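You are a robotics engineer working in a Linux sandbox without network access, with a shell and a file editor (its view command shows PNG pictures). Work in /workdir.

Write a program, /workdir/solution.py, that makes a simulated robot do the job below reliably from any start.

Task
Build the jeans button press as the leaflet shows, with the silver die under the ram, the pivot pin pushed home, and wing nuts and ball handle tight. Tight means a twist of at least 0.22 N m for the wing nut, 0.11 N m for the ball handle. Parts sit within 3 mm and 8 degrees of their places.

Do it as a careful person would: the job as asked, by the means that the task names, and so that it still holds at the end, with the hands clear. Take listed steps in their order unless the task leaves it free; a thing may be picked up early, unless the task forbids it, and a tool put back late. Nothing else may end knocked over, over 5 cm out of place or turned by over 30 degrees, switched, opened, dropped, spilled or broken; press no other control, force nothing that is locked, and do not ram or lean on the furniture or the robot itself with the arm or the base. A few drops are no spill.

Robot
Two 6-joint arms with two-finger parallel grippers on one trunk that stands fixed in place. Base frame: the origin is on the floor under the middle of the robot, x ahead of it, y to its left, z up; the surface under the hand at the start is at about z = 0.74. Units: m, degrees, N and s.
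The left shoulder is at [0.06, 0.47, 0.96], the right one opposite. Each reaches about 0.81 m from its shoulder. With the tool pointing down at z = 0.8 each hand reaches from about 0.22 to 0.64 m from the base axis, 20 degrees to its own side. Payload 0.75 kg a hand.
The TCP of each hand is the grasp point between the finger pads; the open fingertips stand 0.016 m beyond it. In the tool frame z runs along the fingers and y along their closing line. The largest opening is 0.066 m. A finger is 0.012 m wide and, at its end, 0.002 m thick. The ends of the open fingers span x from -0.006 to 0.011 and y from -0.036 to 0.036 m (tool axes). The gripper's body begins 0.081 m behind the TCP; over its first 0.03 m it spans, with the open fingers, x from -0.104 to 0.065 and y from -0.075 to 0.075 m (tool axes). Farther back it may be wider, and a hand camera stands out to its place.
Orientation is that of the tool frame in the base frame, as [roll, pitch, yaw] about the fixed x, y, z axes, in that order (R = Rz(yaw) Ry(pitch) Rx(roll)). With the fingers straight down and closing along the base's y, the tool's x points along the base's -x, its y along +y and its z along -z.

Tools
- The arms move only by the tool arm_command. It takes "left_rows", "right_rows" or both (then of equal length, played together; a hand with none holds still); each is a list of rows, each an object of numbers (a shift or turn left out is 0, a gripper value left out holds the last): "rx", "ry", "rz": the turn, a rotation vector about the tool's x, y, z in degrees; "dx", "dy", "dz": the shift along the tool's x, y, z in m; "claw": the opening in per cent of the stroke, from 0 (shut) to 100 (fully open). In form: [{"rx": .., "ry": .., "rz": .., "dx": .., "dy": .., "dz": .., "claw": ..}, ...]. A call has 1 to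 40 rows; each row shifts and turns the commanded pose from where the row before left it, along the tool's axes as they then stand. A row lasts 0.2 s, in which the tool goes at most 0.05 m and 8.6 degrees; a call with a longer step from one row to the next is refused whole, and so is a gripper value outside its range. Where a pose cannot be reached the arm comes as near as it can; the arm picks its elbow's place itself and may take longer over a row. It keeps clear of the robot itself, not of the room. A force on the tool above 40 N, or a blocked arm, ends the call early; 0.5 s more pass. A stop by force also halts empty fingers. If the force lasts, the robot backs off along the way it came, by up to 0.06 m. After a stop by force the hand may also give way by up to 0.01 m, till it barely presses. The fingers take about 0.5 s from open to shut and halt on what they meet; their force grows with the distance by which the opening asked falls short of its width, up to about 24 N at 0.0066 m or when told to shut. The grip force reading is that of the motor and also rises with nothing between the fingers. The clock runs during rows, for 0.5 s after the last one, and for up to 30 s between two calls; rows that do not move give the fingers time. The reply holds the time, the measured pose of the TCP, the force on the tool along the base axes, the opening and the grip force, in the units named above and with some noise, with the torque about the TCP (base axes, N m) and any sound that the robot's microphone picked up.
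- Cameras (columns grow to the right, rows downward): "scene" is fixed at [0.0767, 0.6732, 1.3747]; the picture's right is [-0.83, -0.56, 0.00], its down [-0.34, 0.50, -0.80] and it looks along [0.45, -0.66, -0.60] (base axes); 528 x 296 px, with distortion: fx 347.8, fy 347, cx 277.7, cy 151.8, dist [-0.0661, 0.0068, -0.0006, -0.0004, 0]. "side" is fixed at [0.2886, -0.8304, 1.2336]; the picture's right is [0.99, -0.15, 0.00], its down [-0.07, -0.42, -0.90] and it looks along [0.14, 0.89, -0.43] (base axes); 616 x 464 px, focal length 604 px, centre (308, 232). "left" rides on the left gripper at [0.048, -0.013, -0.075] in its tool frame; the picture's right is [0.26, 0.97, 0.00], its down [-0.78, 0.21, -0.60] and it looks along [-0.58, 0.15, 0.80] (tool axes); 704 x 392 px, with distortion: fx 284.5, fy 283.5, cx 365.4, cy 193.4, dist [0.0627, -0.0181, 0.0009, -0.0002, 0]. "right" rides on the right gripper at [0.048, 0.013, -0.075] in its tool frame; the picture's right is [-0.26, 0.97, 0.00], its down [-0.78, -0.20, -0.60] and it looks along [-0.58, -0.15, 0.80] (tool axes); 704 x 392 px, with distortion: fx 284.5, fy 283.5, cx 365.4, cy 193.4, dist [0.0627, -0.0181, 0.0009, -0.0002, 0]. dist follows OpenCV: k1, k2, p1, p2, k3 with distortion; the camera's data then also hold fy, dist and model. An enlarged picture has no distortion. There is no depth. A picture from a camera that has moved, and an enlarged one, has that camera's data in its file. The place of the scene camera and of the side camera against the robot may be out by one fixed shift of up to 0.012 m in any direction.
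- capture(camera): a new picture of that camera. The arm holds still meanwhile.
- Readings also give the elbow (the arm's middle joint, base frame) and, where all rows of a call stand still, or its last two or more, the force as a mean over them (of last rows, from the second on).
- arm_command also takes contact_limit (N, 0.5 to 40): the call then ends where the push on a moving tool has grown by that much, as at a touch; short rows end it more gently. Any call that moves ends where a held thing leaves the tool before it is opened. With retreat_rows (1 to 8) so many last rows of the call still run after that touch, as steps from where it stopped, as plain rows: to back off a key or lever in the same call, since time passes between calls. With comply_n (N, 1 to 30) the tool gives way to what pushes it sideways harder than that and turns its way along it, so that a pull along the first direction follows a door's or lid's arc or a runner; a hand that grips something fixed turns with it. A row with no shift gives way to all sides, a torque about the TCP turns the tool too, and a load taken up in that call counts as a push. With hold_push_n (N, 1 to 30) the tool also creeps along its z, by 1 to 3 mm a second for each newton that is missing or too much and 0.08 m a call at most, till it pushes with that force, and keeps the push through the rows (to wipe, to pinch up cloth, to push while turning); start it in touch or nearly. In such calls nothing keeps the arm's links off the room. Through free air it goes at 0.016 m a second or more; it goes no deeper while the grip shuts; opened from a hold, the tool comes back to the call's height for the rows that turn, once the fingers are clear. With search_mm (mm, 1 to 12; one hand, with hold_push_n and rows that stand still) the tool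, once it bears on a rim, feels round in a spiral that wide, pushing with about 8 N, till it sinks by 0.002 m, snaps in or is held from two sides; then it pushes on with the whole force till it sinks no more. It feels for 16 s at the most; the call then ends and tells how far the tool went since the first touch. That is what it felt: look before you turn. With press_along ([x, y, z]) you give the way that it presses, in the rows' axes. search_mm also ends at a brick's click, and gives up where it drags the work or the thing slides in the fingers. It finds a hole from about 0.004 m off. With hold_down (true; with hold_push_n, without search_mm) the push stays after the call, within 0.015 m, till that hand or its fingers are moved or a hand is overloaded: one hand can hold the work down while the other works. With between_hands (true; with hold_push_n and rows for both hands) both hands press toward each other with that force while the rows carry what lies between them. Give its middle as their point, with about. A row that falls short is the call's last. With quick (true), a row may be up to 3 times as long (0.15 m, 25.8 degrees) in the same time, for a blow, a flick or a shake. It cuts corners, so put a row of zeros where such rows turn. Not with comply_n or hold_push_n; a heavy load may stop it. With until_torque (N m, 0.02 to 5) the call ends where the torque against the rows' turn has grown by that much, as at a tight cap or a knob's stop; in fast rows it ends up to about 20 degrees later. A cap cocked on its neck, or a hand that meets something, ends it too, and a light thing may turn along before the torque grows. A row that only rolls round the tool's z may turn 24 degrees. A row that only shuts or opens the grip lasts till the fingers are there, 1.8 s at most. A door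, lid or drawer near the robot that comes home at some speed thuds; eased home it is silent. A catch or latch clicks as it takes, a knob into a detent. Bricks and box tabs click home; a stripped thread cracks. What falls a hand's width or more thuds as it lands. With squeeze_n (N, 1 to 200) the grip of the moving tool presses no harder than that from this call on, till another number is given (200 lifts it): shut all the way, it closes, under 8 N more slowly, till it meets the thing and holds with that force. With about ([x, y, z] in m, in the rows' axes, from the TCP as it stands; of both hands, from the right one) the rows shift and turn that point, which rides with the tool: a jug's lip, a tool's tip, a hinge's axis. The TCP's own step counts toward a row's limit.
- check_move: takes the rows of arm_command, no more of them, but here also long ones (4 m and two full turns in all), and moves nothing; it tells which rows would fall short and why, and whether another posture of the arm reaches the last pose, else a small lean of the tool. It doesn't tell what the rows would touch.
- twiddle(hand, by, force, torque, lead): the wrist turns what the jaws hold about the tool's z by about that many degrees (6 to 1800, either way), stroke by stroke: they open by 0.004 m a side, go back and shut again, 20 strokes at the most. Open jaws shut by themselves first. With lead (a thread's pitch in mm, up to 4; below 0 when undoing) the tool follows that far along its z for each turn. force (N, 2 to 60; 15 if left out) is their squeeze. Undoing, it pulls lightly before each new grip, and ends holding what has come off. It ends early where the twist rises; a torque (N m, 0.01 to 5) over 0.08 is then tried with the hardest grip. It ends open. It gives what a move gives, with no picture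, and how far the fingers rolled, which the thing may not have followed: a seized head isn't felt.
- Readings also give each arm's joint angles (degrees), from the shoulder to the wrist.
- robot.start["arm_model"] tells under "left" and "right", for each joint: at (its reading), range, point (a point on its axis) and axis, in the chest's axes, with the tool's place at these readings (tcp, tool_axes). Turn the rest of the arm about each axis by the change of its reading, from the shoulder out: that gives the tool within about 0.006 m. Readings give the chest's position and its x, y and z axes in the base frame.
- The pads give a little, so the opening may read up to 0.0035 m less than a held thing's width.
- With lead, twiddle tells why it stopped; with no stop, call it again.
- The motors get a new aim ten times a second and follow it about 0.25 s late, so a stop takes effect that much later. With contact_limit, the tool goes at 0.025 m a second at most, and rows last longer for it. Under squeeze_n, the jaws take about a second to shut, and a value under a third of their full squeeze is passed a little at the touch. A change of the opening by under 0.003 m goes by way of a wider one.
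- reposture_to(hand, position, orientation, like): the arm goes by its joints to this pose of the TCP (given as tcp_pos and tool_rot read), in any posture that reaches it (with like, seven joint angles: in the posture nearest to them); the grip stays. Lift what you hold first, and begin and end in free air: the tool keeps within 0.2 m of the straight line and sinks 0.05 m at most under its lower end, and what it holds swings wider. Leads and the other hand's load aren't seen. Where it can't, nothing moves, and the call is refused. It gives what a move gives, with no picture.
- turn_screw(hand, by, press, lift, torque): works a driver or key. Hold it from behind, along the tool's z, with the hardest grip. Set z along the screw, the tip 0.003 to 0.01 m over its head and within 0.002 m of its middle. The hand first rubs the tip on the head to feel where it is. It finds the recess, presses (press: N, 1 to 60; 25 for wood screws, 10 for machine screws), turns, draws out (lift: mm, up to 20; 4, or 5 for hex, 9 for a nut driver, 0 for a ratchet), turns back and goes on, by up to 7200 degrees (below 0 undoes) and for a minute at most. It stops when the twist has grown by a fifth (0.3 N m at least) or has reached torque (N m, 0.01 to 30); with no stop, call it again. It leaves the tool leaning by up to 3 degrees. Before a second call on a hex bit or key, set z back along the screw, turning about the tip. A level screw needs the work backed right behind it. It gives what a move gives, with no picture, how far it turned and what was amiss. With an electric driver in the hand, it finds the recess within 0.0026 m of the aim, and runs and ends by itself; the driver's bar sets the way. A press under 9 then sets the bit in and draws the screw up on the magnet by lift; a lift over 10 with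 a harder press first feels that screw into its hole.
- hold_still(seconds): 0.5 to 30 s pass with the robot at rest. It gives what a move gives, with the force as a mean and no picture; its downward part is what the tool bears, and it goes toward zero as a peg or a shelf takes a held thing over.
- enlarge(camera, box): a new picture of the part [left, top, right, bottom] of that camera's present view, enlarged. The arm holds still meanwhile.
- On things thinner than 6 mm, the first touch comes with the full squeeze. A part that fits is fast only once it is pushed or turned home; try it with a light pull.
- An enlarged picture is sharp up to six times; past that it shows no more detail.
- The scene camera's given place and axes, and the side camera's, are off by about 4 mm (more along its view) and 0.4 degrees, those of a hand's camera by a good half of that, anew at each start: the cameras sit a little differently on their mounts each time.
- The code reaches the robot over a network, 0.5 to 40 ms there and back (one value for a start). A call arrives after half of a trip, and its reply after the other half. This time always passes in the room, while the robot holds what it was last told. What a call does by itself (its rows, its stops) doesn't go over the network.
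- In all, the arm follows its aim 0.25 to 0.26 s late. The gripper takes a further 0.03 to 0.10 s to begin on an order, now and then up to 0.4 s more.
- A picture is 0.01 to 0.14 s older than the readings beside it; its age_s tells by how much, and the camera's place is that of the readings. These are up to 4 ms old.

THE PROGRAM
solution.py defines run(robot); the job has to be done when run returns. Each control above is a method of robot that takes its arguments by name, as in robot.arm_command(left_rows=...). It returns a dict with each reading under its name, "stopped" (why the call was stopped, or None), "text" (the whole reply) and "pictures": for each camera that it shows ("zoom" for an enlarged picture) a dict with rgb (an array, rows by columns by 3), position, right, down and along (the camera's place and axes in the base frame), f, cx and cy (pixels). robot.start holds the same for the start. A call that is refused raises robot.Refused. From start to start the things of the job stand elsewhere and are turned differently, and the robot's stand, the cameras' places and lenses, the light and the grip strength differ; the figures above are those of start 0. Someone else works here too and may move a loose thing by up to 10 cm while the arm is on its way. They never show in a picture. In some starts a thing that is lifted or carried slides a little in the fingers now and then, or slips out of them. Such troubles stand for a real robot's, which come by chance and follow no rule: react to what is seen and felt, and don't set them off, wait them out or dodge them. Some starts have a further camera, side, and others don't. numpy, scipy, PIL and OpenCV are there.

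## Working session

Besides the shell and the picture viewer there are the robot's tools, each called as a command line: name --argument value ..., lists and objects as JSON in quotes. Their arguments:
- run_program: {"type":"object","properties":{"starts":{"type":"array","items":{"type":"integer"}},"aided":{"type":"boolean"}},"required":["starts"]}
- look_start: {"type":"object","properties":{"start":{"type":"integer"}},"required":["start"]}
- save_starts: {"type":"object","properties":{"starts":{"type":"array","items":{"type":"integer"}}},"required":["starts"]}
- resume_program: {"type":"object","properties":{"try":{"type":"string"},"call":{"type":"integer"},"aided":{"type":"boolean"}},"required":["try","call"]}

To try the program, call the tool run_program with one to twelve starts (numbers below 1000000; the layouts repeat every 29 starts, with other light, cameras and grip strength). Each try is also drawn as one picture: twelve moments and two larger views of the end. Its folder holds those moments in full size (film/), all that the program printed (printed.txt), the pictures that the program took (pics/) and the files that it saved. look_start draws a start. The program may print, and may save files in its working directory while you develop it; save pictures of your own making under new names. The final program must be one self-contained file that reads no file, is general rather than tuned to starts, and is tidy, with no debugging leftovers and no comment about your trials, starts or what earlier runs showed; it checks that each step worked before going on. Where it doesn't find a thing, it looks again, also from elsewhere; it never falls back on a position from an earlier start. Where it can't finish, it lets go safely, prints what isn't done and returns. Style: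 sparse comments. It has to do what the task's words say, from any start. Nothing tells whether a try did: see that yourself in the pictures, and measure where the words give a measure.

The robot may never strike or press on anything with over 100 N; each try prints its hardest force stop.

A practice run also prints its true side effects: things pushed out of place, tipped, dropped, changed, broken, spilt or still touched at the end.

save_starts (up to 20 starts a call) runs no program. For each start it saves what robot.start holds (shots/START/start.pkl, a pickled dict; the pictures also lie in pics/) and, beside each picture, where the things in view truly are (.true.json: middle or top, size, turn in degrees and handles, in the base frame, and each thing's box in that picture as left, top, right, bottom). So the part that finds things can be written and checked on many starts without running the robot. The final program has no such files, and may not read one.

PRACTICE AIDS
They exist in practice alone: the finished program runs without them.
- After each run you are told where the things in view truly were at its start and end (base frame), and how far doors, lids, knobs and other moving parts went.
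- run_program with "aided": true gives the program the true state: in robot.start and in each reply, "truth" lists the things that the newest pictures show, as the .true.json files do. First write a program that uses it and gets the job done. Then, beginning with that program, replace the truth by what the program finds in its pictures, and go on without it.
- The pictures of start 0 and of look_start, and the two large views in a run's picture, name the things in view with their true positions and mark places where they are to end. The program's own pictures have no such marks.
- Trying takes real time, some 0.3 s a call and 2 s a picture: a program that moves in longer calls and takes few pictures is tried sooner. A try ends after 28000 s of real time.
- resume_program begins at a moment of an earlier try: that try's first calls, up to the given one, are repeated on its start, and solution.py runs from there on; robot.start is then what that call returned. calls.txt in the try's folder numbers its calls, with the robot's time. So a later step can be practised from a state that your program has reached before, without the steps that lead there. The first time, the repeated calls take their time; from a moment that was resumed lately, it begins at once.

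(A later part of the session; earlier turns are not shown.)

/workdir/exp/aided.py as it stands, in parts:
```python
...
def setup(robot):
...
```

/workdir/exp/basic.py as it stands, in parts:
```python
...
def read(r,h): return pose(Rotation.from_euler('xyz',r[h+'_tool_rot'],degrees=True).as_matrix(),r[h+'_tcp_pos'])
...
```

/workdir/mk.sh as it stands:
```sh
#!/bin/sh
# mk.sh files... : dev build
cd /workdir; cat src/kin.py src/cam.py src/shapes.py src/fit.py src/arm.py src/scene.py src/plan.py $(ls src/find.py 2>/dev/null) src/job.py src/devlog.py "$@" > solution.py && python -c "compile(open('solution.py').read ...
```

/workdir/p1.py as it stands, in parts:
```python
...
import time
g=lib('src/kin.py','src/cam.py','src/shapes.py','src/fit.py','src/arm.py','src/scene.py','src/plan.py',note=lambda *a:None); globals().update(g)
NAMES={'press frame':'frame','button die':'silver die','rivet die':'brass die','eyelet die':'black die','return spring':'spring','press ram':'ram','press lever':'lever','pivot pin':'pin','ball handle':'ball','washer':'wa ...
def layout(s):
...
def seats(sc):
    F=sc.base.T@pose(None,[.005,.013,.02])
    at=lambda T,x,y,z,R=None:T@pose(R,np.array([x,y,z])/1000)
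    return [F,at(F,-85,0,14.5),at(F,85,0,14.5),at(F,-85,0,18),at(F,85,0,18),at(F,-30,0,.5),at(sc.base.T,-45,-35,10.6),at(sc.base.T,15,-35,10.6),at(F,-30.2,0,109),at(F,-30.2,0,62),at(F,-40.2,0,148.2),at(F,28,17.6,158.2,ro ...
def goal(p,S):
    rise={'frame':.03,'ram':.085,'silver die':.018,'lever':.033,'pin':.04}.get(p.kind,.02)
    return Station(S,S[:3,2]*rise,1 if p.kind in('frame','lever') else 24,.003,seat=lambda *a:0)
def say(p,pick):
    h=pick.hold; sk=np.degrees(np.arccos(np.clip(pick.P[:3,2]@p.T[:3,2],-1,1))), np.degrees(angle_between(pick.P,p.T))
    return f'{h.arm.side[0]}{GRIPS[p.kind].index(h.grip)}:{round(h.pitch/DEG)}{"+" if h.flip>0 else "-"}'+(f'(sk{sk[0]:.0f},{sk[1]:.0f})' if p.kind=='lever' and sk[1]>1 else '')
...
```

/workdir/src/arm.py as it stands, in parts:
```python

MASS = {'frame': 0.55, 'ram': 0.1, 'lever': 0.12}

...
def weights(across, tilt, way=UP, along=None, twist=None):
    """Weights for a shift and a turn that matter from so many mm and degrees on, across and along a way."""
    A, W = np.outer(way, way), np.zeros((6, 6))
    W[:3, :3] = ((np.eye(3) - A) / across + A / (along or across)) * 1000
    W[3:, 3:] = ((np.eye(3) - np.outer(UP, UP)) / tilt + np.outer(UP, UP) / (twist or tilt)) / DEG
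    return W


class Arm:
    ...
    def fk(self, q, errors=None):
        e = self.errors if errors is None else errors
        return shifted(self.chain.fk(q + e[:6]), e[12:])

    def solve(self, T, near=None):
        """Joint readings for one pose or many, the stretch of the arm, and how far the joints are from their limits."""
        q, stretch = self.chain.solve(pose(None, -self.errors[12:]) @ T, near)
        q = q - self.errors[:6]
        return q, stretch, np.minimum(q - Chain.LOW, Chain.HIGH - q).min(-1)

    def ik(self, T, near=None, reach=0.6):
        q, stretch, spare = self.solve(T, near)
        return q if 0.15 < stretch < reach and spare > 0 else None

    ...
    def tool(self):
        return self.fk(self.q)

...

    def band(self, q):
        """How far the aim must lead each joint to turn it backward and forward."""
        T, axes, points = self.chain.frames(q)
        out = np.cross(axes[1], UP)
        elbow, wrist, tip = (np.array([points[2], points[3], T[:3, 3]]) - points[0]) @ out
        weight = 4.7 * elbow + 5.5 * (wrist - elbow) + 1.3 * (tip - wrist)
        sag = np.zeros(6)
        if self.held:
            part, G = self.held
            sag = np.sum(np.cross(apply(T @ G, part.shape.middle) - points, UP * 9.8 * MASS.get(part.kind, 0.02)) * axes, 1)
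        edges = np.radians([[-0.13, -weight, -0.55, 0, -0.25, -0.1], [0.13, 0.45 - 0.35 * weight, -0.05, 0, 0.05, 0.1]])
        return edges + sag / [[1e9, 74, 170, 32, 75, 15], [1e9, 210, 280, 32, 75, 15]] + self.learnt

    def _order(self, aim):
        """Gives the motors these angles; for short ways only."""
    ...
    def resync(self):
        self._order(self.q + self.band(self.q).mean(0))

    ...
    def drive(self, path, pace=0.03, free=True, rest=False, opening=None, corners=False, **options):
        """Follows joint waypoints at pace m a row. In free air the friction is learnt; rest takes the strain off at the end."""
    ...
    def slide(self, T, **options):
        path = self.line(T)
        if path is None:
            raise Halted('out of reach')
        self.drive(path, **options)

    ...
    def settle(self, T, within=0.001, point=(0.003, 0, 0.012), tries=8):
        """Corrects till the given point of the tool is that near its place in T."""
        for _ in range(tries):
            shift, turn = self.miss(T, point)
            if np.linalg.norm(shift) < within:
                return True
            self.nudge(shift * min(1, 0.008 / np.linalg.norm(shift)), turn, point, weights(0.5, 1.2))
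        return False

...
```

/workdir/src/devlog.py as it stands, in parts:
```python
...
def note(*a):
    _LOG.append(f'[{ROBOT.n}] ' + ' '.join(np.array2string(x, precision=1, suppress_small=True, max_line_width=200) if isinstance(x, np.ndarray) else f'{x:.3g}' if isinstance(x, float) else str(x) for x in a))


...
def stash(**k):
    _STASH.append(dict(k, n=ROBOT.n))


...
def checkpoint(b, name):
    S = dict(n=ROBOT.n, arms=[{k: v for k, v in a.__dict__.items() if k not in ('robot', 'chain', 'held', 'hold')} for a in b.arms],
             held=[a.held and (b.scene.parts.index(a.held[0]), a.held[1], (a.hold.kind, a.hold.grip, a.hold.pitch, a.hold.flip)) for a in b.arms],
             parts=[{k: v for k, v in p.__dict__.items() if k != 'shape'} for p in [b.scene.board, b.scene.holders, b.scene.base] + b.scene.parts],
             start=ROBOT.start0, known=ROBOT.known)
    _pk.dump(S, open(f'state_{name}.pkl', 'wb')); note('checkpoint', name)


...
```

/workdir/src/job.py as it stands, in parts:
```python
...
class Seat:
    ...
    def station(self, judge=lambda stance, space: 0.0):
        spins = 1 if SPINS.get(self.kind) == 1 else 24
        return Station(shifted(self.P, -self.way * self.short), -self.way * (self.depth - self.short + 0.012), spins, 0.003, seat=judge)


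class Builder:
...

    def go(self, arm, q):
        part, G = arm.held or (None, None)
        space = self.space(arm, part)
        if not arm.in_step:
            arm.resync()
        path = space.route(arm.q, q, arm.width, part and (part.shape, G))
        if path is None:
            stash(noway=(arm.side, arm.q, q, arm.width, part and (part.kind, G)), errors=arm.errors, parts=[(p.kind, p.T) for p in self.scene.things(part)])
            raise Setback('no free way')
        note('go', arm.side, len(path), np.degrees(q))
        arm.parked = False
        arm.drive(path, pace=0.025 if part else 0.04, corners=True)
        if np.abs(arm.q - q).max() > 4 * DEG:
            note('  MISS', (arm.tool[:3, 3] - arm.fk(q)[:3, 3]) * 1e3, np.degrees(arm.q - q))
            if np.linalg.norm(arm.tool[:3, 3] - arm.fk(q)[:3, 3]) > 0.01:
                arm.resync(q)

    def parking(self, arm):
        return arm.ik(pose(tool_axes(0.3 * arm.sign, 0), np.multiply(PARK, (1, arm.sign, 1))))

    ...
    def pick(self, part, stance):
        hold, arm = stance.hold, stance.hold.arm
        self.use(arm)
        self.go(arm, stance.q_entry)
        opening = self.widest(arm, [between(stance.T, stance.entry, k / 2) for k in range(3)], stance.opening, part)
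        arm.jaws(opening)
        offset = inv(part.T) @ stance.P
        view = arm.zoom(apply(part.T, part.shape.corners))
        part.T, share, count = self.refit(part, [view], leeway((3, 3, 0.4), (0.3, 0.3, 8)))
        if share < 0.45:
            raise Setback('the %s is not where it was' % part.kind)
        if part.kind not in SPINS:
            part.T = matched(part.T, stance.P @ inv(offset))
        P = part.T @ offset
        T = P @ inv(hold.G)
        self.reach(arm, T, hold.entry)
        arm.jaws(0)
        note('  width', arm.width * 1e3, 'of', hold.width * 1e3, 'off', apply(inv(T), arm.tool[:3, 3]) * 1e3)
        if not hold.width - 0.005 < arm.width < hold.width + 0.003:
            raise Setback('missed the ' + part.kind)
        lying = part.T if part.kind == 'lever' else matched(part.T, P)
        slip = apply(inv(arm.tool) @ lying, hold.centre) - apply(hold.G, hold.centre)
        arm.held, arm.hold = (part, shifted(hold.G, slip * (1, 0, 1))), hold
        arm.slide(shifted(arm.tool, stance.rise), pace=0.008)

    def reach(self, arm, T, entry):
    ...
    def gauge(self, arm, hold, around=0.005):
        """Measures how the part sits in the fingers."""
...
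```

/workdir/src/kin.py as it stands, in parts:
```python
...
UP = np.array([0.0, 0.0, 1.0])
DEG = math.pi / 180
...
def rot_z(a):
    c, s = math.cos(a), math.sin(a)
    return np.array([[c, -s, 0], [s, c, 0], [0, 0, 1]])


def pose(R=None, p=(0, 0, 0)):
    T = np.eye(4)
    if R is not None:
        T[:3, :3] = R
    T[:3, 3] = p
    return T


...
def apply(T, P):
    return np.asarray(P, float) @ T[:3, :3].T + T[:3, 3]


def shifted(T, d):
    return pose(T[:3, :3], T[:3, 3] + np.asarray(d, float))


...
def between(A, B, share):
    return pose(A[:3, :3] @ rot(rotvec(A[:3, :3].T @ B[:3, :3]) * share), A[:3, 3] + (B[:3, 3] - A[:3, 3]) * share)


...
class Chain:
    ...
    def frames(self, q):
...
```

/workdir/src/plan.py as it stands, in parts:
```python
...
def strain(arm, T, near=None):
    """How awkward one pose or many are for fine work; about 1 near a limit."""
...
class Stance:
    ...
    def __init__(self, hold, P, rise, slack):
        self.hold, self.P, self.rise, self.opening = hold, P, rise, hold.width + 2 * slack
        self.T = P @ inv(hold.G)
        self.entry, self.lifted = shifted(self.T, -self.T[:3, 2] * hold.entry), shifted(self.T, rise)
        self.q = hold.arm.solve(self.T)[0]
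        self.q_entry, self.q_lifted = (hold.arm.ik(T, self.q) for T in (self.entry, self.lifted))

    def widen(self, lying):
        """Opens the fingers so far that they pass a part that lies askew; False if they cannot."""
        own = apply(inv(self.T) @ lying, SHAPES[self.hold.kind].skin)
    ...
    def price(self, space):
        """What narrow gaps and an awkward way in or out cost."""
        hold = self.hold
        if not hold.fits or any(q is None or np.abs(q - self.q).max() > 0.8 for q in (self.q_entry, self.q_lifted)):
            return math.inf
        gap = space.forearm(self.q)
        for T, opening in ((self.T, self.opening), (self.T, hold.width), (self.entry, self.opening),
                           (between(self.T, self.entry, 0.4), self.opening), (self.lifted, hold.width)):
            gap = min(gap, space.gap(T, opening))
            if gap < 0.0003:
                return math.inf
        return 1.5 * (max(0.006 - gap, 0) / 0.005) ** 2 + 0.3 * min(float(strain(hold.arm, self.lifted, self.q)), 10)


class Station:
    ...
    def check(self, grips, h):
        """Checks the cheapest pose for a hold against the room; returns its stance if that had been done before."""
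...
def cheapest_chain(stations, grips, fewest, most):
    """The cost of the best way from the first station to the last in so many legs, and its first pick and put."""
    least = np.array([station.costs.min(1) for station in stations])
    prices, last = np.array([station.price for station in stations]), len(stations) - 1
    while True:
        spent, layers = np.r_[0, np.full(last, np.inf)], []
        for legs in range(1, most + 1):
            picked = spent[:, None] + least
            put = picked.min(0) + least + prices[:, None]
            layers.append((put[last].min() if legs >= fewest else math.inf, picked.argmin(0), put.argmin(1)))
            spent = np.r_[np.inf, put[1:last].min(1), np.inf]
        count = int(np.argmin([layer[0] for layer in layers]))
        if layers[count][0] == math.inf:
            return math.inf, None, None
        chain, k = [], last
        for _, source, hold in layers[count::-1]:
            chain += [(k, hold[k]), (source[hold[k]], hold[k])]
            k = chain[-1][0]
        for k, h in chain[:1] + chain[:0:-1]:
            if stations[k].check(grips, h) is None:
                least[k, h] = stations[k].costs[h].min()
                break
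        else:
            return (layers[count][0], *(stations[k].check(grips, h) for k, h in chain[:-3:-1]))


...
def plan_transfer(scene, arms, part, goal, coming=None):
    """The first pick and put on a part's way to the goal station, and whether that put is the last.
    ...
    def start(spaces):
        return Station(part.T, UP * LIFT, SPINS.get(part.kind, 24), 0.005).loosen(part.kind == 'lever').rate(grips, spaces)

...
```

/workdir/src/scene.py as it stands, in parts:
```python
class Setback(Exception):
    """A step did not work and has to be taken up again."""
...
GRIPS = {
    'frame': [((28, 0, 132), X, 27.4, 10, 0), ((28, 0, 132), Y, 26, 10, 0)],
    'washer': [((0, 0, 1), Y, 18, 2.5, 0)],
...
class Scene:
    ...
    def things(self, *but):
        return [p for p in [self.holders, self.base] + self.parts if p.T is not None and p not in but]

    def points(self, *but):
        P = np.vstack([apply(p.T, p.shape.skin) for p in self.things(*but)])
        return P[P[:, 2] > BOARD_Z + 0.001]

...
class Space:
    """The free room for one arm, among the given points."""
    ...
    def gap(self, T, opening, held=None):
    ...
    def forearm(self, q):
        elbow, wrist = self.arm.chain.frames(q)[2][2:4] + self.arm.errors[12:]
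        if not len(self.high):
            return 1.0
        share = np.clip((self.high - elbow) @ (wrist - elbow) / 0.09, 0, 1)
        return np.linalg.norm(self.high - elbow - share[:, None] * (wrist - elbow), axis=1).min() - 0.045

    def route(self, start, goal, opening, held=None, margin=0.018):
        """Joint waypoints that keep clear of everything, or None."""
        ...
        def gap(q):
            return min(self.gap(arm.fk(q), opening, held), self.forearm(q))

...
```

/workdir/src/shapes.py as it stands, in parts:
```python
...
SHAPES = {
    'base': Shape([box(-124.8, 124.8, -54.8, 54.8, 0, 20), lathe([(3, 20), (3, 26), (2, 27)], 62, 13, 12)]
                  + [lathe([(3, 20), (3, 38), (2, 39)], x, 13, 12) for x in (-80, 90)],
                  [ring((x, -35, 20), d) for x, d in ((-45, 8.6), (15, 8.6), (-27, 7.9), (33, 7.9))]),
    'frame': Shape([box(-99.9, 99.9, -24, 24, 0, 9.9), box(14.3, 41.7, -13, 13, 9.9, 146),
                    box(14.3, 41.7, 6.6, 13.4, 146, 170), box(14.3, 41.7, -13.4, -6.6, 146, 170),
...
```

```bash
cd /workdir && python - <<'EOF'
import re
s=open('src/arm.py').read()
s=s.replace('''    def band(self, q):
        """How far the aim must lead each joint to turn it backward and forward."""
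''','''    def turned_to(self, limb, R, near):
        """The joint angles with this waist, shoulder and elbow at which the tool's axes are R, or None."""
        T = self.fk(np.r_[limb, 0, 0, 0])
        return self.ik(pose(R, T[:3, 3] + (R[:, 2] - T[:3, 2]) * Chain.HAND), near, 0.605)

    def toil(self, q, held):
        """The shoulder's load as a share of what it is sure to lift."""
        return -self.band(q, held)[0, 1] / (4.55 * DEG) + self.learnt[0, 1] / (4.55 * DEG)

    def band(self, q, held=None):
        """How far the aim must lead each joint to turn it backward and forward."""
''')
s=s.replace('''        if self.held:
            part, G = self.held
            sag = np.sum(np.cross(apply(T @ G, part.shape.middle) - points, UP * 9.8 * MASS.get(part.kind, 0.02)) * axes, 1)
''','''        if held or self.held:
            kind, G = held or (self.held[0].kind, self.held[1])
            mass, centre = MASS.get(kind, (0.02, (0, 0, 0)))
            sag = np.sum(np.cross(apply(T @ G, centre) - points, UP * 9.8 * mass) * axes, 1)
''')
s=s.replace("MASS = {'frame': 0.55, 'ram': 0.1, 'lever': 0.12}","MASS = {'frame': (0.55, (0.009, 0, 0.055)), 'ram': (0.1, (0, 0, 0.05)), 'lever': (0.12, (0.01, 0, 0.01))}")
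s=s.replace("turn, point, weights(0.5, 1.2))","turn, point, weights(0.5, 0.8))")
open('src/arm.py','w').write(s)

s=open('src/scene.py').read()
s=s.replace("'frame': [((28, 0, 132), X, 27.4, 10, 0), ((28, 0, 132), Y, 26, 10, 0)],","'frame': [((28, 0, 134), X, 27.4, 13, 0), ((22, 0, 134), Y, 26, 13, 0.4)],")
s+='''
    def carry(self, start, goal, hold, G):
        """Joint waypoints that bear the frame upright and spare the shoulder, or None."""
        arm, held = self.arm, ('frame', G)
        A, B = arm.fk(start), arm.fk(goal)
        M = B[:3, :3] @ A[:3, :3].T
        yaw = math.atan2(M[1, 0] - M[0, 1], M[0, 0] + M[1, 1])
        ends = [(T, min(self.gap(T, hold.width, (SHAPES['frame'], G)), 0.004) - 0.002) for T in (A, B)]

        def follow(lift, turn):
            up = np.array([0, 0, -lift * DEG])
            limbs, path = [start[:3], start[:3] + up, goal[:3] + up, goal[:3]], [start]
            for leg in range(3):
                count = 1 + int(max(np.abs(limbs[leg + 1] - limbs[leg]).max() / 0.03, (leg == 1) * abs(turn) / 0.07))
                for share in np.arange(1, count + 1) / count:
                    done = np.clip(leg - 1 + share, 0, 1)
                    R = rot_z(turn * done) @ between(A, pose(rot_z(-yaw)) @ B, done)[:3, :3]
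                    q = arm.turned_to(limbs[leg] + (limbs[leg + 1] - limbs[leg]) * share, R, path[-1])
                    if q is None or np.abs(q - path[-1]).max() > 0.35 or (q[1] < path[-1][1] - 0.001 and arm.toil(q, held) > 1):
                        return None
                    path.append(q)
            return path[1:] if np.abs(path[-1] - goal).max() < 0.01 else None

        def free(q):
            T = arm.fk(q)
            need = min([0.015] + [least + 0.2 * np.linalg.norm(T[:3, 3] - E[:3, 3]) for E, least in ends])
            return min(self.gap(T, hold.width, (SHAPES['frame'], G)), self.forearm(q)) >= need

        for lift, turn in itertools.product((0, 4, 8, 12, 17, 23), (yaw, yaw - math.copysign(2 * math.pi, yaw))):
            path = follow(lift, turn)
            if path and all(map(free, path)):
                return path
        return None
'''
open('src/scene.py','w').write(s)

s=open('src/plan.py').read()
s=s.replace('''        self.q_entry, self.q_lifted = (hold.arm.ik(T, self.q) for T in (self.entry, self.lifted))
''','''        self.q_entry, self.q_lifted = (hold.arm.ik(T, self.q) for T in (self.entry, self.lifted))
        if hold.kind == 'frame' and self.q_lifted is not None:
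            self.q_lifted = hold.arm.turned_to(self.q[:3] - (0, 0, rise[2] / Chain.FORE), self.T[:3, :3], self.q)
''')
s=s.replace('''        return 1.5 * (max(0.006 - gap, 0) / 0.005) ** 2 + 0.3 * min(float(strain(hold.arm, self.lifted, self.q)), 10)
''','''        toil = max(hold.arm.toil(self.q, (hold.kind, hold.G)) - 0.92, 0)
        return 1.5 * (max(0.006 - gap, 0) / 0.005) ** 2 + 0.3 * min(float(strain(hold.arm, self.lifted, self.q)), 10) + 4 * toil
''')
s=s.replace('''    prices, last = np.array([station.price for station in stations]), len(stations) - 1
''','''    prices, last = np.array([station.price for station in stations]), len(stations) - 1
    barred = np.zeros(least.shape)
''')
s=s.replace('''            put = picked.min(0) + least + prices[:, None]
''','''            put = picked.min(0) + least + prices[:, None] + (barred if legs == 1 else 0)
''')
s=s.replace('''            return (layers[count][0], *(stations[k].check(grips, h) for k, h in chain[:-3:-1]))
''','''            pick, put = (stations[k].check(grips, h) for k, h in chain[:-3:-1])
            hold = pick.hold
            if hold.kind != 'frame' or stations[0].spaces[hold.arm].carry(pick.q_lifted, put.q_lifted, hold, hold.G):
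                return layers[count][0], pick, put
            barred[chain[-2]] = math.inf
''')
open('src/plan.py','w').write(s)
EOF
cat > f2.py <<'EOF'
from p1 import *
for s in map(int,sys.argv[1:]):
    sc,arms=layout(s); p=sc.frame; S=seats(sc)[0]; t=time.time(); txt=''
    for leg in range(4):
        try: pick,put,last=plan_transfer(sc,arms,p,goal(p,S))
        except Setback: txt+='NONE'; break
        h=pick.hold; a=h.arm; path=Space(sc,a,sc.points(p)).carry(pick.q_lifted,put.q_lifted,h,h.G)
        txt+=' %s toil %.2f/%.2f dq1 %.0f top %.0f n%d;'%(say(p,pick),a.toil(pick.q,('frame',h.G)),a.toil(put.q,('frame',h.G)),np.degrees(put.q[1]-pick.q[1]),1e3*(max((a.fk(q)@h.G)[2,3] for q in path)-.746),len(path))
        p.T=put.P
        if last: break
    print(s,txt,round(time.time()-t,1),flush=True)
EOF
timeout 550 python f2.py $(seq 0 19)
```

```text
0  r0:20+ toil 0.96/1.20 dq1 8 top 71 n51; 0.6
1  r0:30+ toil 0.93/1.18 dq1 6 top 70 n33; 0.3
2  r1:40+ toil 1.03/1.23 dq1 19 top 70 n70; 0.7
3  r1:70- toil 1.09/1.34 dq1 17 top 138 n45; 1.4
4  r0:0+ toil 1.07/1.10 dq1 3 top 71 n25; 0.8
5  r0:20- toil 0.95/1.07 dq1 9 top 69 n25; 0.3
6  r0:-30- toil 1.20/1.02 dq1 2 top 29 n27; r0:70- toil 0.87/1.26 dq1 19 top 167 n58; 1.7
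7  r1:40- toil 0.89/1.24 dq1 23 top 112 n44; 1.5
8  r0:30+ toil 1.10/1.25 dq1 -1 top 71 n67; 0.5
9  r0:30+ toil 0.93/1.18 dq1 1 top 70 n52; 0.4
10  r1:-70- toil 1.21/1.32 dq1 12 top 29 n17; l0:-70- toil 1.34/1.34 dq1 0 top 28 n3; l0:-70- toil 1.34/1.34 dq1 0 top 28 n3; l0:-70- toil 1.34/1.34 dq1 0 top 28 n3; 6.8
11  r0:20+ toil 0.75/1.06 dq1 20 top 69 n27; 0.3
12  r0:-20- toil 0.85/1.12 dq1 23 top 50 n65; r0:-20- toil 1.12/1.12 dq1 0 top 29 n3; r0:-20- toil 1.12/1.12 dq1 0 top 29 n3; r0:-20- toil 1.12/1.12 dq1 0 top 29 n3; 10.0
13  r0:30+ toil 1.01/1.04 dq1 2 top 68 n26; 0.3
14  r1:40+ toil 1.07/1.23 dq1 5 top 70 n60; 0.6
15  r0:-30- toil 0.97/1.11 dq1 17 top 29 n64; r0:-20- toil 1.12/1.12 dq1 0 top 29 n3; r0:-20- toil 1.12/1.12 dq1 0 top 29 n3; r0:-20- toil 1.12/1.12 dq1 0 top 29 n3; 9.4
16  r0:10+ toil 1.01/1.15 dq1 7 top 71 n34; 0.5
17  r0:20+ toil 0.68/0.98 dq1 18 top 68 n29; 0.3
18  r0:30+ toil 0.91/1.25 dq1 12 top 71 n45; 0.4
19  r0:-30- toil 1.07/1.07 dq1 11 top 29 n65; r0:40+ toil 1.07/1.23 dq1 0 top 138 n38; 1.5
```

```bash
cd /workdir && python - <<'EOF'
s=open('src/job.py').read()
a=s.index("    def go(self, arm, q):"); b=s.index("    def parking(self, arm):")
s=s[:a]+'''    def go(self, arm, q):
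        part, G = arm.held or (None, None)
        space = self.space(arm, part)
        if not arm.in_step:
            arm.resync()
        path = arm.heavy and space.carry(arm.q, q, arm.hold, G) or space.route(arm.q, q, arm.width, part and (part.shape, G))
        if path is None:
            stash(noway=(arm.side, arm.q, q, arm.width, part and (part.kind, G)), errors=arm.errors, parts=[(p.kind, p.T) for p in self.scene.things(part)])
            raise Setback('no free way')
        note('go', arm.side, len(path), np.degrees(q))
        arm.parked = False
        arm.drive(path, pace=0.025 if part else 0.04, corners=len(path) < 12)
        if np.abs(arm.q - q).max() > 4 * DEG:
            note('  MISS', (arm.tool[:3, 3] - arm.fk(q)[:3, 3]) * 1e3, np.degrees(arm.q - q))

'''+s[b:]
s=s.replace('''        arm.slide(shifted(arm.tool, stance.rise), pace=0.008)
''','''        if arm.heavy:
            arm.drive([arm.turned_to(arm.q[:3] - (0, 0, k * 0.02), arm.tool[:3, :3], arm.q) for k in range(1, 6)], free=False)
        else:
            arm.slide(shifted(arm.tool, stance.rise), pace=0.008)
''')
open('src/job.py','w').write(s)
EOF
cat > exp/e17.py <<'EOF'


def main(robot):
    b = setup(robot); sc = b.scene
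    checkpoint(b, 'survey')
    pick, put, last = plan_transfer(sc, b.arms, sc.frame, b.seats[0].station())
    b.pick(sc.frame, pick); arm = pick.hold.arm
    b.gauge(arm, pick.hold)
    R = arm.tool[:3, :3]; q0 = arm.q[0]
    def go(q1, q2):
        a = arm.q[:3]; g = np.array([q0, q1 * DEG, q2 * DEG]); n = 1 + int(np.abs(g - a).max() / .04); path = [arm.q]
        for k in range(1, n + 1): path.append(arm.turned_to(a + (g - a) * k / n, R, path[-1]))
        arm.drive(path[1:], free=False)
    def show(tag):
        T, axes, points = arm.chain.frames(arm.q); out = np.cross(axes[1], UP)
        r = (np.array([points[2], points[3], T[:3, 3], apply(T @ arm.held[1], MASS['frame'][1])]) - points[0]) @ out
        note(tag, np.degrees(arm.q[1:3]), 'lag', np.degrees(arm.chain.solve(arm.aim, arm.q)[0] - arm.q)[1:5], 'r', r * 1e3, 'toil %.3f' % arm.toil(arm.q, ('frame', arm.held[1])))
    q1 = math.degrees(arm.q[1]); go(q1, 78 - q1); show('up')
    go(18, 60); show('in')
    for q1 in range(24, 58, 3):
        go(q1, 80 - q1); show('down')
        before = arm.q[1]
        try:
            go(math.degrees(before) - 2.5, math.degrees(arm.q[2])); show('   back %.1f' % math.degrees(arm.q[1] - before))
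            if arm.q[1] - before > -1 * DEG:
                aim = arm.chain.solve(arm.aim, arm.q)[0]; aim[1] = arm.q[1] - 7.5 * DEG; arm._order(aim); show('   more %.1f' % math.degrees(arm.q[1] - before))
                if arm.q[1] - before > -.7 * DEG: break
        except Halted: show('halt'); break
EOF
./mk.sh exp/aided.py exp/e17.py
```

```text
(no output)
```

run_program --starts '[0,1,7,9,17,18]' --aided true

```text
start 0: the program ran to its end; ended at 117 s after 77 calls; force stops 0; side effects: press frame is still touched; picture: runs/020_start0/film.png
truly, at the start (base frame, m): press frame middle [0.456, -0.292, 0.831], turned 91.0 degrees; washer middle [0.322, 0.075, 0.755], turned -90.0 degrees; washer middle [0.322, 0.025, 0.755], turned -90.0 degrees; button die middle [0.568, 0.231, 0.759], turned 135.0 degrees; rivet die middle [0.408, 0.153, 0.759], turned 6.0 degrees; eyelet die middle [0.286, -0.073, 0.759], turned -98.0 degrees; return spring middle [0.535, 0.317, 0.759], turned 120.0 degrees; press ram middle [0.35, 0.357, 0.783], turned 77.0 degrees; press lever middle [0.614, -0.109, 0.756], turned -105.0 degrees; pivot pin middle [0.378, -0.21, 0.754], turned -90.0 degrees; wing nut middle [0.329, 0.139, 0.755], turned 107.0 degrees; wing nut middle [0.581, 0.037, 0.755], turned 42.0 degrees; ball handle middle [0.613, -0.348, 0.763], turned 122.0 degrees; press base middle [0.479, -0.02, 0.765], turned -90.0 degrees; grey project board middle [0.482, -0.02, 0.758], turned -90.0 degrees
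truly, at the end (base frame, m): press frame middle [0.501, -0.271, 0.933], turned 91.0 degrees; washer middle [0.322, 0.075, 0.755], turned -90.0 degrees; washer middle [0.322, 0.025, 0.755], turned -90.0 degrees; button die middle [0.568, 0.231, 0.759], turned 135.0 degrees; rivet die middle [0.408, 0.153, 0.759], turned 6.0 degrees; eyelet die middle [0.286, -0.073, 0.759], turned -98.0 degrees; return spring middle [0.535, 0.317, 0.759], turned 120.0 degrees; press ram middle [0.35, 0.357, 0.783], turned 77.0 degrees; press lever middle [0.614, -0.109, 0.756], turned -105.0 degrees; pivot pin middle [0.378, -0.21, 0.754], turned -90.0 degrees; wing nut middle [0.329, 0.139, 0.755], turned 107.0 degrees; wing nut middle [0.581, 0.037, 0.755], turned 42.0 degrees; ball handle middle [0.613, -0.348, 0.763], turned 122.0 degrees; press base middle [0.479, -0.02, 0.765], turned -90.0 degrees; grey project board middle [0.482, -0.02, 0.758], turned -90.0 degrees; button press leaflet middle [0.815, 0.003, 0.873], turned -91.0 degrees

start 1: the program ran to its end; ended at 109 s after 72 calls; force stops 0; side effects: press frame is still touched; picture: runs/020_start1/film.png
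truly, at the start (base frame, m): press frame middle [0.491, -0.358, 0.831], turned 162.0 degrees; washer middle [0.372, 0.025, 0.755], turned -90.0 degrees; washer middle [0.372, -0.025, 0.755], turned -90.0 degrees; button die middle [0.413, 0.17, 0.759], turned -73.0 degrees; rivet die middle [0.342, 0.127, 0.759], turned -137.0 degrees; eyelet die middle [0.339, 0.063, 0.759], turned 146.0 degrees; return spring middle [0.588, 0.08, 0.759], turned -1.0 degrees; press ram middle [0.663, 0.195, 0.789], turned -29.0 degrees; press lever middle [0.647, -0.057, 0.756], turned -67.0 degrees; pivot pin middle [0.428, -0.26, 0.754], turned -90.0 degrees; wing nut middle [0.396, -0.211, 0.755], turned -163.0 degrees; wing nut middle [0.441, 0.0, 0.755], turned -74.0 degrees; ball handle middle [0.581, -0.247, 0.763], turned 165.0 degrees; press base middle [0.529, -0.07, 0.765], turned -90.0 degrees; grey project board middle [0.532, -0.07, 0.758], turned -90.0 degrees
truly, at the end (base frame, m): press frame middle [0.541, -0.336, 0.973], turned 162.0 degrees; washer middle [0.372, 0.025, 0.755], turned -90.0 degrees; washer middle [0.372, -0.025, 0.755], turned -90.0 degrees; button die middle [0.413, 0.17, 0.759], turned -73.0 degrees; rivet die middle [0.342, 0.127, 0.759], turned -137.0 degrees; eyelet die middle [0.339, 0.063, 0.759], turned 146.0 degrees; return spring middle [0.588, 0.08, 0.759], turned -1.0 degrees; press ram middle [0.663, 0.195, 0.789], turned -29.0 degrees; press lever middle [0.647, -0.057, 0.756], turned -67.0 degrees; pivot pin middle [0.428, -0.26, 0.754], turned -90.0 degrees; wing nut middle [0.396, -0.211, 0.755], turned -163.0 degrees; wing nut middle [0.441, 0.0, 0.755], turned -74.0 degrees; ball handle middle [0.581, -0.247, 0.763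], turned 165.0 degrees; press base middle [0.529, -0.07, 0.765], turned -90.0 degrees; grey project board middle [0.532, -0.07, 0.758], turned -90.0 degrees

start 7: the program ran to its end; ended at 109 s after 68 calls; force stops 0; side effects: press frame is still touched; picture: runs/020_start7/film.png
truly, at the start (base frame, m): press frame middle [0.475, -0.242, 0.831], turned 151.0 degrees; washer middle [0.272, 0.175, 0.755], turned -90.0 degrees; button die middle [0.46, 0.243, 0.759], turned -143.0 degrees; rivet die middle [0.289, 0.383, 0.759], turned 171.0 degrees; eyelet die middle [0.559, 0.313, 0.759], turned 77.0 degrees; return spring middle [0.605, 0.268, 0.759], turned -88.0 degrees; press ram middle [0.577, 0.11, 0.789], turned 12.0 degrees; press lever middle [0.458, -0.071, 0.756], turned -178.0 degrees; pivot pin middle [0.328, -0.11, 0.754], turned -90.0 degrees; wing nut middle [0.362, 0.244, 0.755], turned -54.0 degrees; wing nut middle [0.568, -0.008, 0.755], turned 127.0 degrees; ball handle middle [0.314, -0.31, 0.757], turned 38.0 degrees; press base middle [0.429, 0.08, 0.765], turned -90.0 degrees; grey project board middle [0.432, 0.08, 0.758], turned -90.0 degrees; button press leaflet middle [0.773, 0.079, 0.873], turned -94.0 degrees
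truly, at the end (base frame, m): press frame middle [0.544, -0.174, 1.019], turned 151.0 degrees; washer middle [0.272, 0.175, 0.755], turned -90.0 degrees; washer middle [0.272, 0.125, 0.755], turned -90.0 degrees; button die middle [0.46, 0.243, 0.759], turned -143.0 degrees; rivet die middle [0.289, 0.383, 0.759], turned 171.0 degrees; eyelet die middle [0.559, 0.313, 0.759], turned 77.0 degrees; return spring middle [0.605, 0.268, 0.759], turned -88.0 degrees; press ram middle [0.577, 0.11, 0.789], turned 12.0 degrees; press lever middle [0.458, -0.071, 0.756], turned -178.0 degrees; pivot pin middle [0.328, -0.11, 0.754], turned -90.0 degrees; wing nut middle [0.362, 0.244, 0.755], turned -54.0 degrees; wing nut middle [0.568, -0.008, 0.755], turned 127.0 degrees; ball handle middle [0.314, -0.31, 0.757], turned 38.0 degrees; press base middle [0.429, 0.08, 0.765], turned -90.0 degrees; button press leaflet middle [0.773, 0.079, 0.873], turned -94.0 degrees; grey project board middle [0.432, 0.08, 0.758], turned -90.0 degrees

start 9: the program ran to its end; ended at 83 s after 58 calls; force stops 0; side effects: press frame is still touched; picture: runs/020_start9/film.png
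truly, at the start (base frame, m): press frame middle [0.46, -0.392, 0.831], turned 89.0 degrees; washer middle [0.372, 0.025, 0.755], turned -90.0 degrees; washer middle [0.372, -0.025, 0.755], turned -90.0 degrees; button die middle [0.373, 0.232, 0.759], turned 164.0 degrees; rivet die middle [0.327, 0.193, 0.759], turned 31.0 degrees; eyelet die middle [0.567, 0.297, 0.749], turned -1.0 degrees; return spring middle [0.518, 0.152, 0.759], turned -121.0 degrees; press ram middle [0.633, 0.166, 0.789], turned 14.0 degrees; press lever middle [0.435, -0.05, 0.756], turned -76.0 degrees; pivot pin middle [0.428, -0.26, 0.754], turned -90.0 degrees; wing nut middle [0.614, 0.023, 0.755], turned -118.0 degrees; wing nut middle [0.602, -0.38, 0.755], turned -115.0 degrees; ball handle middle [0.355, -0.28, 0.763], turned -118.0 degrees; press base middle [0.529, -0.07, 0.765], turned -90.0 degrees; grey project board middle [0.532, -0.07, 0.758], turned -90.0 degrees
truly, at the end (base frame, m): press frame middle [0.469, -0.389, 0.861], turned 89.0 degrees; washer middle [0.372, 0.025, 0.755], turned -90.0 degrees; washer middle [0.372, -0.025, 0.755], turned -90.0 degrees; button die middle [0.373, 0.232, 0.759], turned 164.0 degrees; rivet die middle [0.327, 0.193, 0.759], turned 31.0 degrees; eyelet die middle [0.567, 0.297, 0.749], turned -1.0 degrees; return spring middle [0.518, 0.152, 0.759], turned -121.0 degrees; press ram middle [0.633, 0.166, 0.789], turned 14.0 degrees; press lever middle [0.435, -0.05, 0.756], turned -76.0 degrees; pivot pin middle [0.428, -0.26, 0.754], turned -90.0 degrees; wing nut middle [0.614, 0.023, 0.755], turned -118.0 degrees; wing nut middle [0.602, -0.38, 0.755], turned -115.0 degrees; ball handle middle [0.355, -0.28, 0.763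], turned -118.0 degrees; press base middle [0.529, -0.07, 0.765], turned -90.0 degrees; grey project board middle [0.532, -0.07, 0.758], turned -90.0 degrees
, in main
    q1 = math.degrees(arm.q[1]); go(q1, 78 - q1); show('up')
                                 ~~^^^^^^^^^^^^^
  File "solution.py", line 1636, in go
    arm.drive(path[1:], free=False)
    ~~~~~~~~~^^^^^^^^^^^^^^^^^^^^^^
  File "solution.py", line 741, in drive
    A, B = self.chain.fk(last), self.chain.fk(goal)
                                ~~~~~~~~~~~~~^^^^^^
  File "solution.py", line 111, in fk
    return self.frames(q)[0]
           ~~~~~~~~~~~^^^
  File "solution.py", line 100, in frames
    A = rot_z(q[0])
              ~^^^
TypeError: 'NoneType' object is not subscriptable

start 17: the program ran to its end; ended at 70 s after 47 calls; force stops 0; side effects: none; picture: runs/020_start17/film.png
truly, at the start (base frame, m): press frame middle [0.416, -0.494, 0.829], turned -169.0 degrees; washer middle [0.272, -0.025, 0.755], turned -90.0 degrees; washer middle [0.272, -0.075, 0.755], turned -90.0 degrees; button die middle [0.456, 0.192, 0.759], turned 172.0 degrees; rivet die middle [0.508, 0.143, 0.755], turned -88.0 degrees; eyelet die middle [0.528, 0.011, 0.759], turned 33.0 degrees; return spring middle [0.364, 0.079, 0.759], turned 153.0 degrees; press ram middle [0.592, -0.101, 0.789], turned -179.0 degrees; press lever middle [0.334, -0.122, 0.756], turned -90.0 degrees; pivot pin middle [0.328, -0.31, 0.754], turned -90.0 degrees; wing nut middle [0.531, -0.187, 0.755], turned 17.0 degrees; wing nut middle [0.515, -0.242, 0.755], turned 154.0 degrees; ball handle middle [0.443, -0.337, 0.763], turned 44.0 degrees; press base middle [0.429, -0.12, 0.765], turned -90.0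 degrees; grey project board middle [0.432, -0.12, 0.758], turned -90.0 degrees
truly, at the end (base frame, m): press frame middle [0.416, -0.494, 0.829], turned -169.0 degrees; washer middle [0.272, -0.025, 0.755], turned -90.0 degrees; washer middle [0.272, -0.075, 0.755], turned -90.0 degrees; button die middle [0.456, 0.192, 0.759], turned 172.0 degrees; rivet die middle [0.508, 0.143, 0.755], turned -88.0 degrees; eyelet die middle [0.528, 0.011, 0.759], turned 33.0 degrees; return spring middle [0.364, 0.079, 0.759], turned 153.0 degrees; press ram middle [0.592, -0.101, 0.789], turned -179.0 degrees; press lever middle [0.334, -0.122, 0.756], turned -90.0 degrees; pivot pin middle [0.328, -0.31, 0.754], turned -90.0 degrees; wing nut middle [0.531, -0.187, 0.755], turned 17.0 degrees; wing nut middle [0.515, -0.242, 0.755], turned 154.0 degrees; ball handle middle [0.443, -0.337, 0.763], turned 44.0 degrees; press base middle [0.429, -0.12, 0.765], turned -90.0 degrees; grey project board middle [0.432, -0.12, 0.758], turned -90.0 degrees
Traceback (most recent call last):
  File "solution.py", line 1574, in run
    try: main(ROBOT)
         ~~~~^^^^^^^
  File "solution.py", line 1630, in main
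    b.pick(sc.frame, pick); arm = pick.hold.arm
    ~~~~~~^^^^^^^^^^^^^^^^
  File "solution.py", line 1342, in pick
    raise Setback('the %s is not where it was' % part.kind)
<run_path>.Setback: the frame is not where it was

start 18: the program ran to its end; ended at 78 s after 54 calls; force stops 0; side effects: press frame is still touched; picture: runs/020_start18/film.png
truly, at the start (base frame, m): press frame middle [0.466, -0.41, 0.829], turned 116.0 degrees; washer middle [0.372, 0.075, 0.755], turned -90.0 degrees; washer middle [0.372, 0.025, 0.755], turned -90.0 degrees; button die middle [0.615, 0.221, 0.759], turned 12.0 degrees; rivet die middle [0.707, 0.144, 0.759], turned 95.0 degrees; eyelet die middle [0.538, 0.33, 0.753], turned 35.0 degrees; return spring middle [0.395, -0.147, 0.759], turned 139.0 degrees; press ram middle [0.633, 0.096, 0.789], turned 162.0 degrees; press lever middle [0.63, -0.193, 0.756], turned 159.0 degrees; pivot pin middle [0.428, -0.21, 0.754], turned -90.0 degrees; wing nut middle [0.386, -0.018, 0.755], turned -97.0 degrees; wing nut middle [0.422, 0.114, 0.755], turned -82.0 degrees; ball handle middle [0.341, -0.249, 0.763], turned 123.0 degrees; press base middle [0.529, -0.02, 0.765], turned -90.0 degrees; grey project board middle [0.532, -0.02, 0.758], turned -90.0 degrees
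truly, at the end (base frame, m): press frame middle [0.478, -0.406, 0.859], turned 116.0 degrees; washer middle [0.372, 0.075, 0.755], turned -90.0 degrees; washer middle [0.372, 0.025, 0.755], turned -90.0 degrees; button die middle [0.615, 0.221, 0.759], turned 12.0 degrees; rivet die middle [0.707, 0.144, 0.759], turned 95.0 degrees; eyelet die middle [0.538, 0.33, 0.753], turned 35.0 degrees; return spring middle [0.395, -0.147, 0.759], turned 139.0 degrees; press ram middle [0.633, 0.096, 0.789], turned 162.0 degrees; press lever middle [0.63, -0.193, 0.756], turned 159.0 degrees; pivot pin middle [0.428, -0.21, 0.754], turned -90.0 degrees; wing nut middle [0.386, -0.018, 0.755], turned -97.0 degrees; wing nut middle [0.422, 0.114, 0.755], turned -82.0 degrees; ball handle middle [0.341, -0.249, 0.763], turned 123.0 degrees; press base middle [0.529, -0.02, 0.765], turned -90.0 degrees; grey project board middle [0.532, -0.02, 0.758], turned -90.0 degrees
, in main
    q1 = math.degrees(arm.q[1]); go(q1, 78 - q1); show('up')
                                 ~~^^^^^^^^^^^^^
  File "solution.py", line 1636, in go
    arm.drive(path[1:], free=False)
    ~~~~~~~~~^^^^^^^^^^^^^^^^^^^^^^
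  File "solution.py", line 741, in drive
    A, B = self.chain.fk(last), self.chain.fk(goal)
                                ~~~~~~~~~~~~~^^^^^^
  File "solution.py", line 111, in fk
    return self.frames(q)[0]
           ~~~~~~~~~~~^^^
  File "solution.py", line 100, in frames
    A = rot_z(q[0])
              ~^^^
TypeError: 'NoneType' object is not subscriptable
```

```bash
cd /workdir && for s in 0 1 7; do echo == $s; grep -E "plan|fit|width|up|in |down|back|more|halt" runs/020_start$s/notes.txt | cut -c1-150; done; grep -E "fit|width" runs/020_start{9,17,18}/notes.txt | cut -c1-150
```

```text
== 0
[44] plan frame right ((28, 0, 134), (1, 0, 0)) 20 1 1.67 True
[47]   fit frame [-0.3  0.9  0.3] [-0.1 -0.  -0.4] 0.814 168
[52]   width 27.8 of 27.4 off [ 0.3  0.7 -0.1]
[54]   fit frame [-0.7 -0.4  0.7] [-0.2  0.1 -0. ] 0.776 137
[55] up [35.2 42.7] lag [-2.2 -1.7  0.3  1.1] r [221.9 515.2 458.8 450. ] toil 0.980
[56] in [17.4 60.1] lag [-3.1 -0.3  0.2 -0. ] r [147.  439.8 381.  371.2] toil 0.829
[57] down [24.1 55.2] lag [-1.1 -0.6  0.1 -0.1] r [177.4 472.2 414.2 404.7] toil 0.894
[58]    back -3.3 [20.9 55.1] lag [-3.  -0.7  0.1  0.8] r [163.  454.1 399.  390.8] toil 0.863
[59] down [26.7 52.8] lag [-0.7 -1.2  0.  -0.2] r [188.3 483.2 424.9 415.3] toil 0.915
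[60]    back -3.4 [23.2 53.4] lag [-3.  -1.4  0.2  0.5] r [173.5 465.4 407.5 398.3] toil 0.881
[61] down [29.8 49.6] lag [-0.9 -0.9  0.  -0.3] r [201.2 496.1 437.5 427.7] toil 0.940
[62]    back -3.4 [26.5 49.5] lag [-3.2 -0.8 -0.   0.8] r [187.4 478.5 423.4 415.4] toil 0.911
[63] down [32.6 47.1] lag [-0.7 -1.5  0.2  0.1] r [212.1 507.3 449.2 439.5] toil 0.962
[64]    back -2.9 [29.7 46.2] lag [-3.7  0.1 -0.   0.3] r [200.7 491.6 436.6 428.3] toil 0.936
[65] down [36. 43.] lag [-1.1 -0.3 -0.1 -0.5] r [224.9 519.3 461.3 451.7] toil 0.986
[66]    back -2.2 [33.8 41.1] lag [-4.6  1.   0.  -0.7] r [216.9 506.6 448.7 439.3] toil 0.961
[67] down [38.8 39.9] lag [-0.9 -0.3  0.  -0.1] r [234.6 528.8 473.1 464.7] toil 1.008
[68]    back -2.9 [35.9 39.4] lag [-3.9 -0.3  0.3  0.3] r [224.3 514.4 457.8 448.9] toil 0.978
[69] down [42.6 36.4] lag [-1.8  0.2  0.1 -0.7] r [247.1 541.6 483.1 473.4] toil 1.029
[70]    back -3.5 [39.  36.5] lag [-3.4 -0.9  0.4  1.1] r [235.5 526.  472.2 464.5] toil 1.005
[71] down [44.8 34.7] lag [-1.  -1.1  0.2  0.1] r [253.8 548.7 491.3 482.1] toil 1.044
[72]    back -3.0 [41.8 34. ] lag [-4.  -0.1  0.1 -0. ] r [244.5 535.3 478.5 469.7] toil 1.019
[73] down [47.6 32.4] lag [-0.8 -1.7  0.4  0.3] r [261.9 557.2 498.8 489.1] toil 1.059
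[74]    back -2.4 [45.1 30.4] lag [-4.7  1.1  0.1 -0.1] r [254.9 545.5 490.7 482.7] toil 1.042
[75] down [50.8 28.5] lag [-1.1 -0.9  0.2 -0.3] r [270.4 565.2 506.9 497.4] toil 1.075
[76]    back -0.5 [50.3 25.7] lag [-6.7  1.9  0.2 -1. ] r [269.2 560.4 498.9 488.1] toil 1.060
[77]    more -0.3 [50.5 26.7] lag [-7.7  1.   0.1 -0.6] r [269.7 562.2 498.2 486.1] toil 1.060
== 1
[44] plan frame right ((28, 0, 134), (1, 0, 0)) 30 1 1.26 True
[47]   fit frame [-0.2  0.6  0.4] [-0.  -0.2  0.2] 0.708 154
[52]   width 27.8 of 27.4 off [ 0.8  0.3 -0.1]
[54]   fit frame [ 0.5 -0.5  0.8] [-0.2 -0.2  0.2] 0.863 84
[55] up [29.9 47. ] lag [-1.7 -1.2 -0.8  0.3] r [201.7 494.  438.5 457.2] toil 0.965
[56] in [17.1 60.3] lag [-3.2 -0.2 -0.4 -0.1] r [145.3 438.  380.9 399. ] toil 0.854
[57] down [23.9 55.8] lag [-0.8 -1.  -0.2 -0.1] r [176.5 471.7 413.5 431. ] toil 0.918
[58]    back -3.4 [20.5 55.5] lag [-3.4 -0.2 -0.6  0.3] r [161.4 452.5 397.4 416.4] toil 0.885
[59] down [27.3 52.3] lag [-1.1 -0.5 -0.2 -0.5] r [190.7 485.8 426.5 443.6] toil 0.944
[60]    back -3.3 [24. 52.] lag [-3.6 -0.2 -0.7  0.3] r [176.6 467.6 412.6 431.4] toil 0.914
[61] down [29.8 50.1] lag [-0.8 -1.3 -0.3  0. ] r [201.3 496.7 438.1 455.5] toil 0.966
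[62]    back -3.3 [26.5 50.3] lag [-3.7 -0.8 -0.8 -0. ] r [187.7 479.8 422.  439.7] toil 0.934
[63] down [32.9 46.8] lag [-0.8 -1.  -0.3 -0.2] r [213.3 508.5 449.8 467.1] toil 0.989
[64]    back -3.7 [29.2 46.8] lag [-3.4 -0.5 -0.8  0.4] r [198.6 489.6 435.2 454.3] toil 0.958
[65] down [35.9 43.8] lag [-0.9 -1.  -0.3 -0.3] r [224.4 519.5 460.6 477.8] toil 1.010
[66]    back -3.7 [32.1 43.9] lag [-3.5 -0.7 -0.7  0.5] r [210.4 501.5 447.  466.2] toil 0.981
[67] down [38.5 41.7] lag [-0.5 -1.9 -0.5  0.5] r [233.7 529.4 471.5 489.2] toil 1.031
[68]    back -0.7 [37.8 41.6] lag [-6.6 -0.4 -0.7  0.3] r [231.1 526.  462.4 477.6] toil 1.015
[69]    more -0.8 [37.7 41.7] lag [-7.4 -0.5 -0.6  0.1] r [230.9 525.7 461.2 475.9] toil 1.013
[70] down [42.3 37.3] lag [-1.3 -0.4 -0.3 -0.3] r [246.1 541.1 482.9 500.4] toil 1.053
[71]    back 0.0 [42.3 37. ] lag [-7.5 -0.3 -0.6  0. ] r [246.2 541.  474.4 488.1] toil 1.039
[72]    more 0.0 [42.3 37. ] lag [-7.5 -0.3 -0.6 -0. ] r [246.1 540.9 474.3 488.2] toil 1.039
== 7
[44] plan frame right ((22, 0, 134), (0, 1, 0)) 40 -1 3.17 True
[47]   fit frame [ 0.9 -0.5  0.2] [ 0.  -0.1 -0.6] 0.676 75
[53]   width 26.8 of 26 off [-0.7  0.5  1.3]
[55]   fit frame [-0.4  0.3  0.3] [ 0.5 -0.2 -0.4] 0.682 60
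[56] up [22.5 55.6] lag [-2.5 -1.5 -0.9  0. ] r [170.2 463.7 497.3 502. ] toil 1.001
[57] in [17.4 59.8] lag [-3.6  0.  -1.  -0.1] r [146.8 439.3 474.9 480.8] toil 0.956
[58] down [23.8 56.2] lag [-0.9 -1.3 -1.  -0.4] r [175.9 471.4 504.7 509.7] toil 1.016
[59]    back -3.2 [20.6 56.1] lag [-3.7 -0.5 -0.8  0. ] r [161.8 453.8 489.6 495.5] toil 0.985
[60] down [26.7 53.3] lag [-0.8 -1.3 -1.  -0.2] r [188.3 483.6 517.9 522.8] toil 1.041
[61]    back -3.5 [23.1 53.5] lag [-3.5 -0.9 -0.9  0.5] r [173.  464.9 502.6 509.2] toil 1.009
[62] down [29.8 50.1] lag [-1.  -1.1 -1.1 -0.8] r [201.2 496.5 528.7 532.9] toil 1.063
[63]    back -3.1 [26.7 49.9] lag [-4.  -0.5 -0.9 -0.3] r [188.4 480.2 515.1 520.7] toil 1.035
[64] down [33.1 46.3] lag [-1.4 -0.4 -1.2 -0.8] r [214.3 509.2 542.4 547. ] toil 1.089
[65]    back -3.1 [30.1 46.3] lag [-4.2 -0.6 -1.1 -0.3] r [202.2 493.6 528.1 533.2] toil 1.060
[66] down [35.9 43.8] lag [-1.1 -0.9 -1.1 -0.5] r [224.4 519.5 553.1 557.8] toil 1.110
[67]    back -0.1 [35.8 44.1] lag [-7.3 -0.8 -0.8 -0.1] r [224.1 519.4 545.7 546.5] toil 1.097
[68]    more -0.1 [35.7 43.9] lag [-7.4 -0.7 -0.8 -0.3] r [223.9 519.  545.2 545.9] toil 1.096
runs/020_start9/notes.txt:[47]   fit frame [0.7 1.5 0.6] [ 0.  -0.2  0.2] 0.716 159
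runs/020_start9/notes.txt:[56]   width 28 of 27.4 off [-0.2  0.2  0.7]
runs/020_start9/notes.txt:[58]   fit frame [-0.   0.2  1.1] [-0.2  0.5 -0.1] 0.822 88
runs/020_start17/notes.txt:[47]   fit frame [ 1.1 -1.1  0.1] [ 0.1 -0.  -2.4] 0.276 165
runs/020_start18/notes.txt:[47]   fit frame [-0.9 -1.6  0.2] [ 0.6 -0.8  0. ] 0.512 159
runs/020_start18/notes.txt:[52]   width 28.1 of 27.4 off [-0.3  1.1 -0.4]
runs/020_start18/notes.txt:[54]   fit frame [ 0.4 -0.3  3.8] [ 1.5  0.7 -0.4] 0.827 90
```

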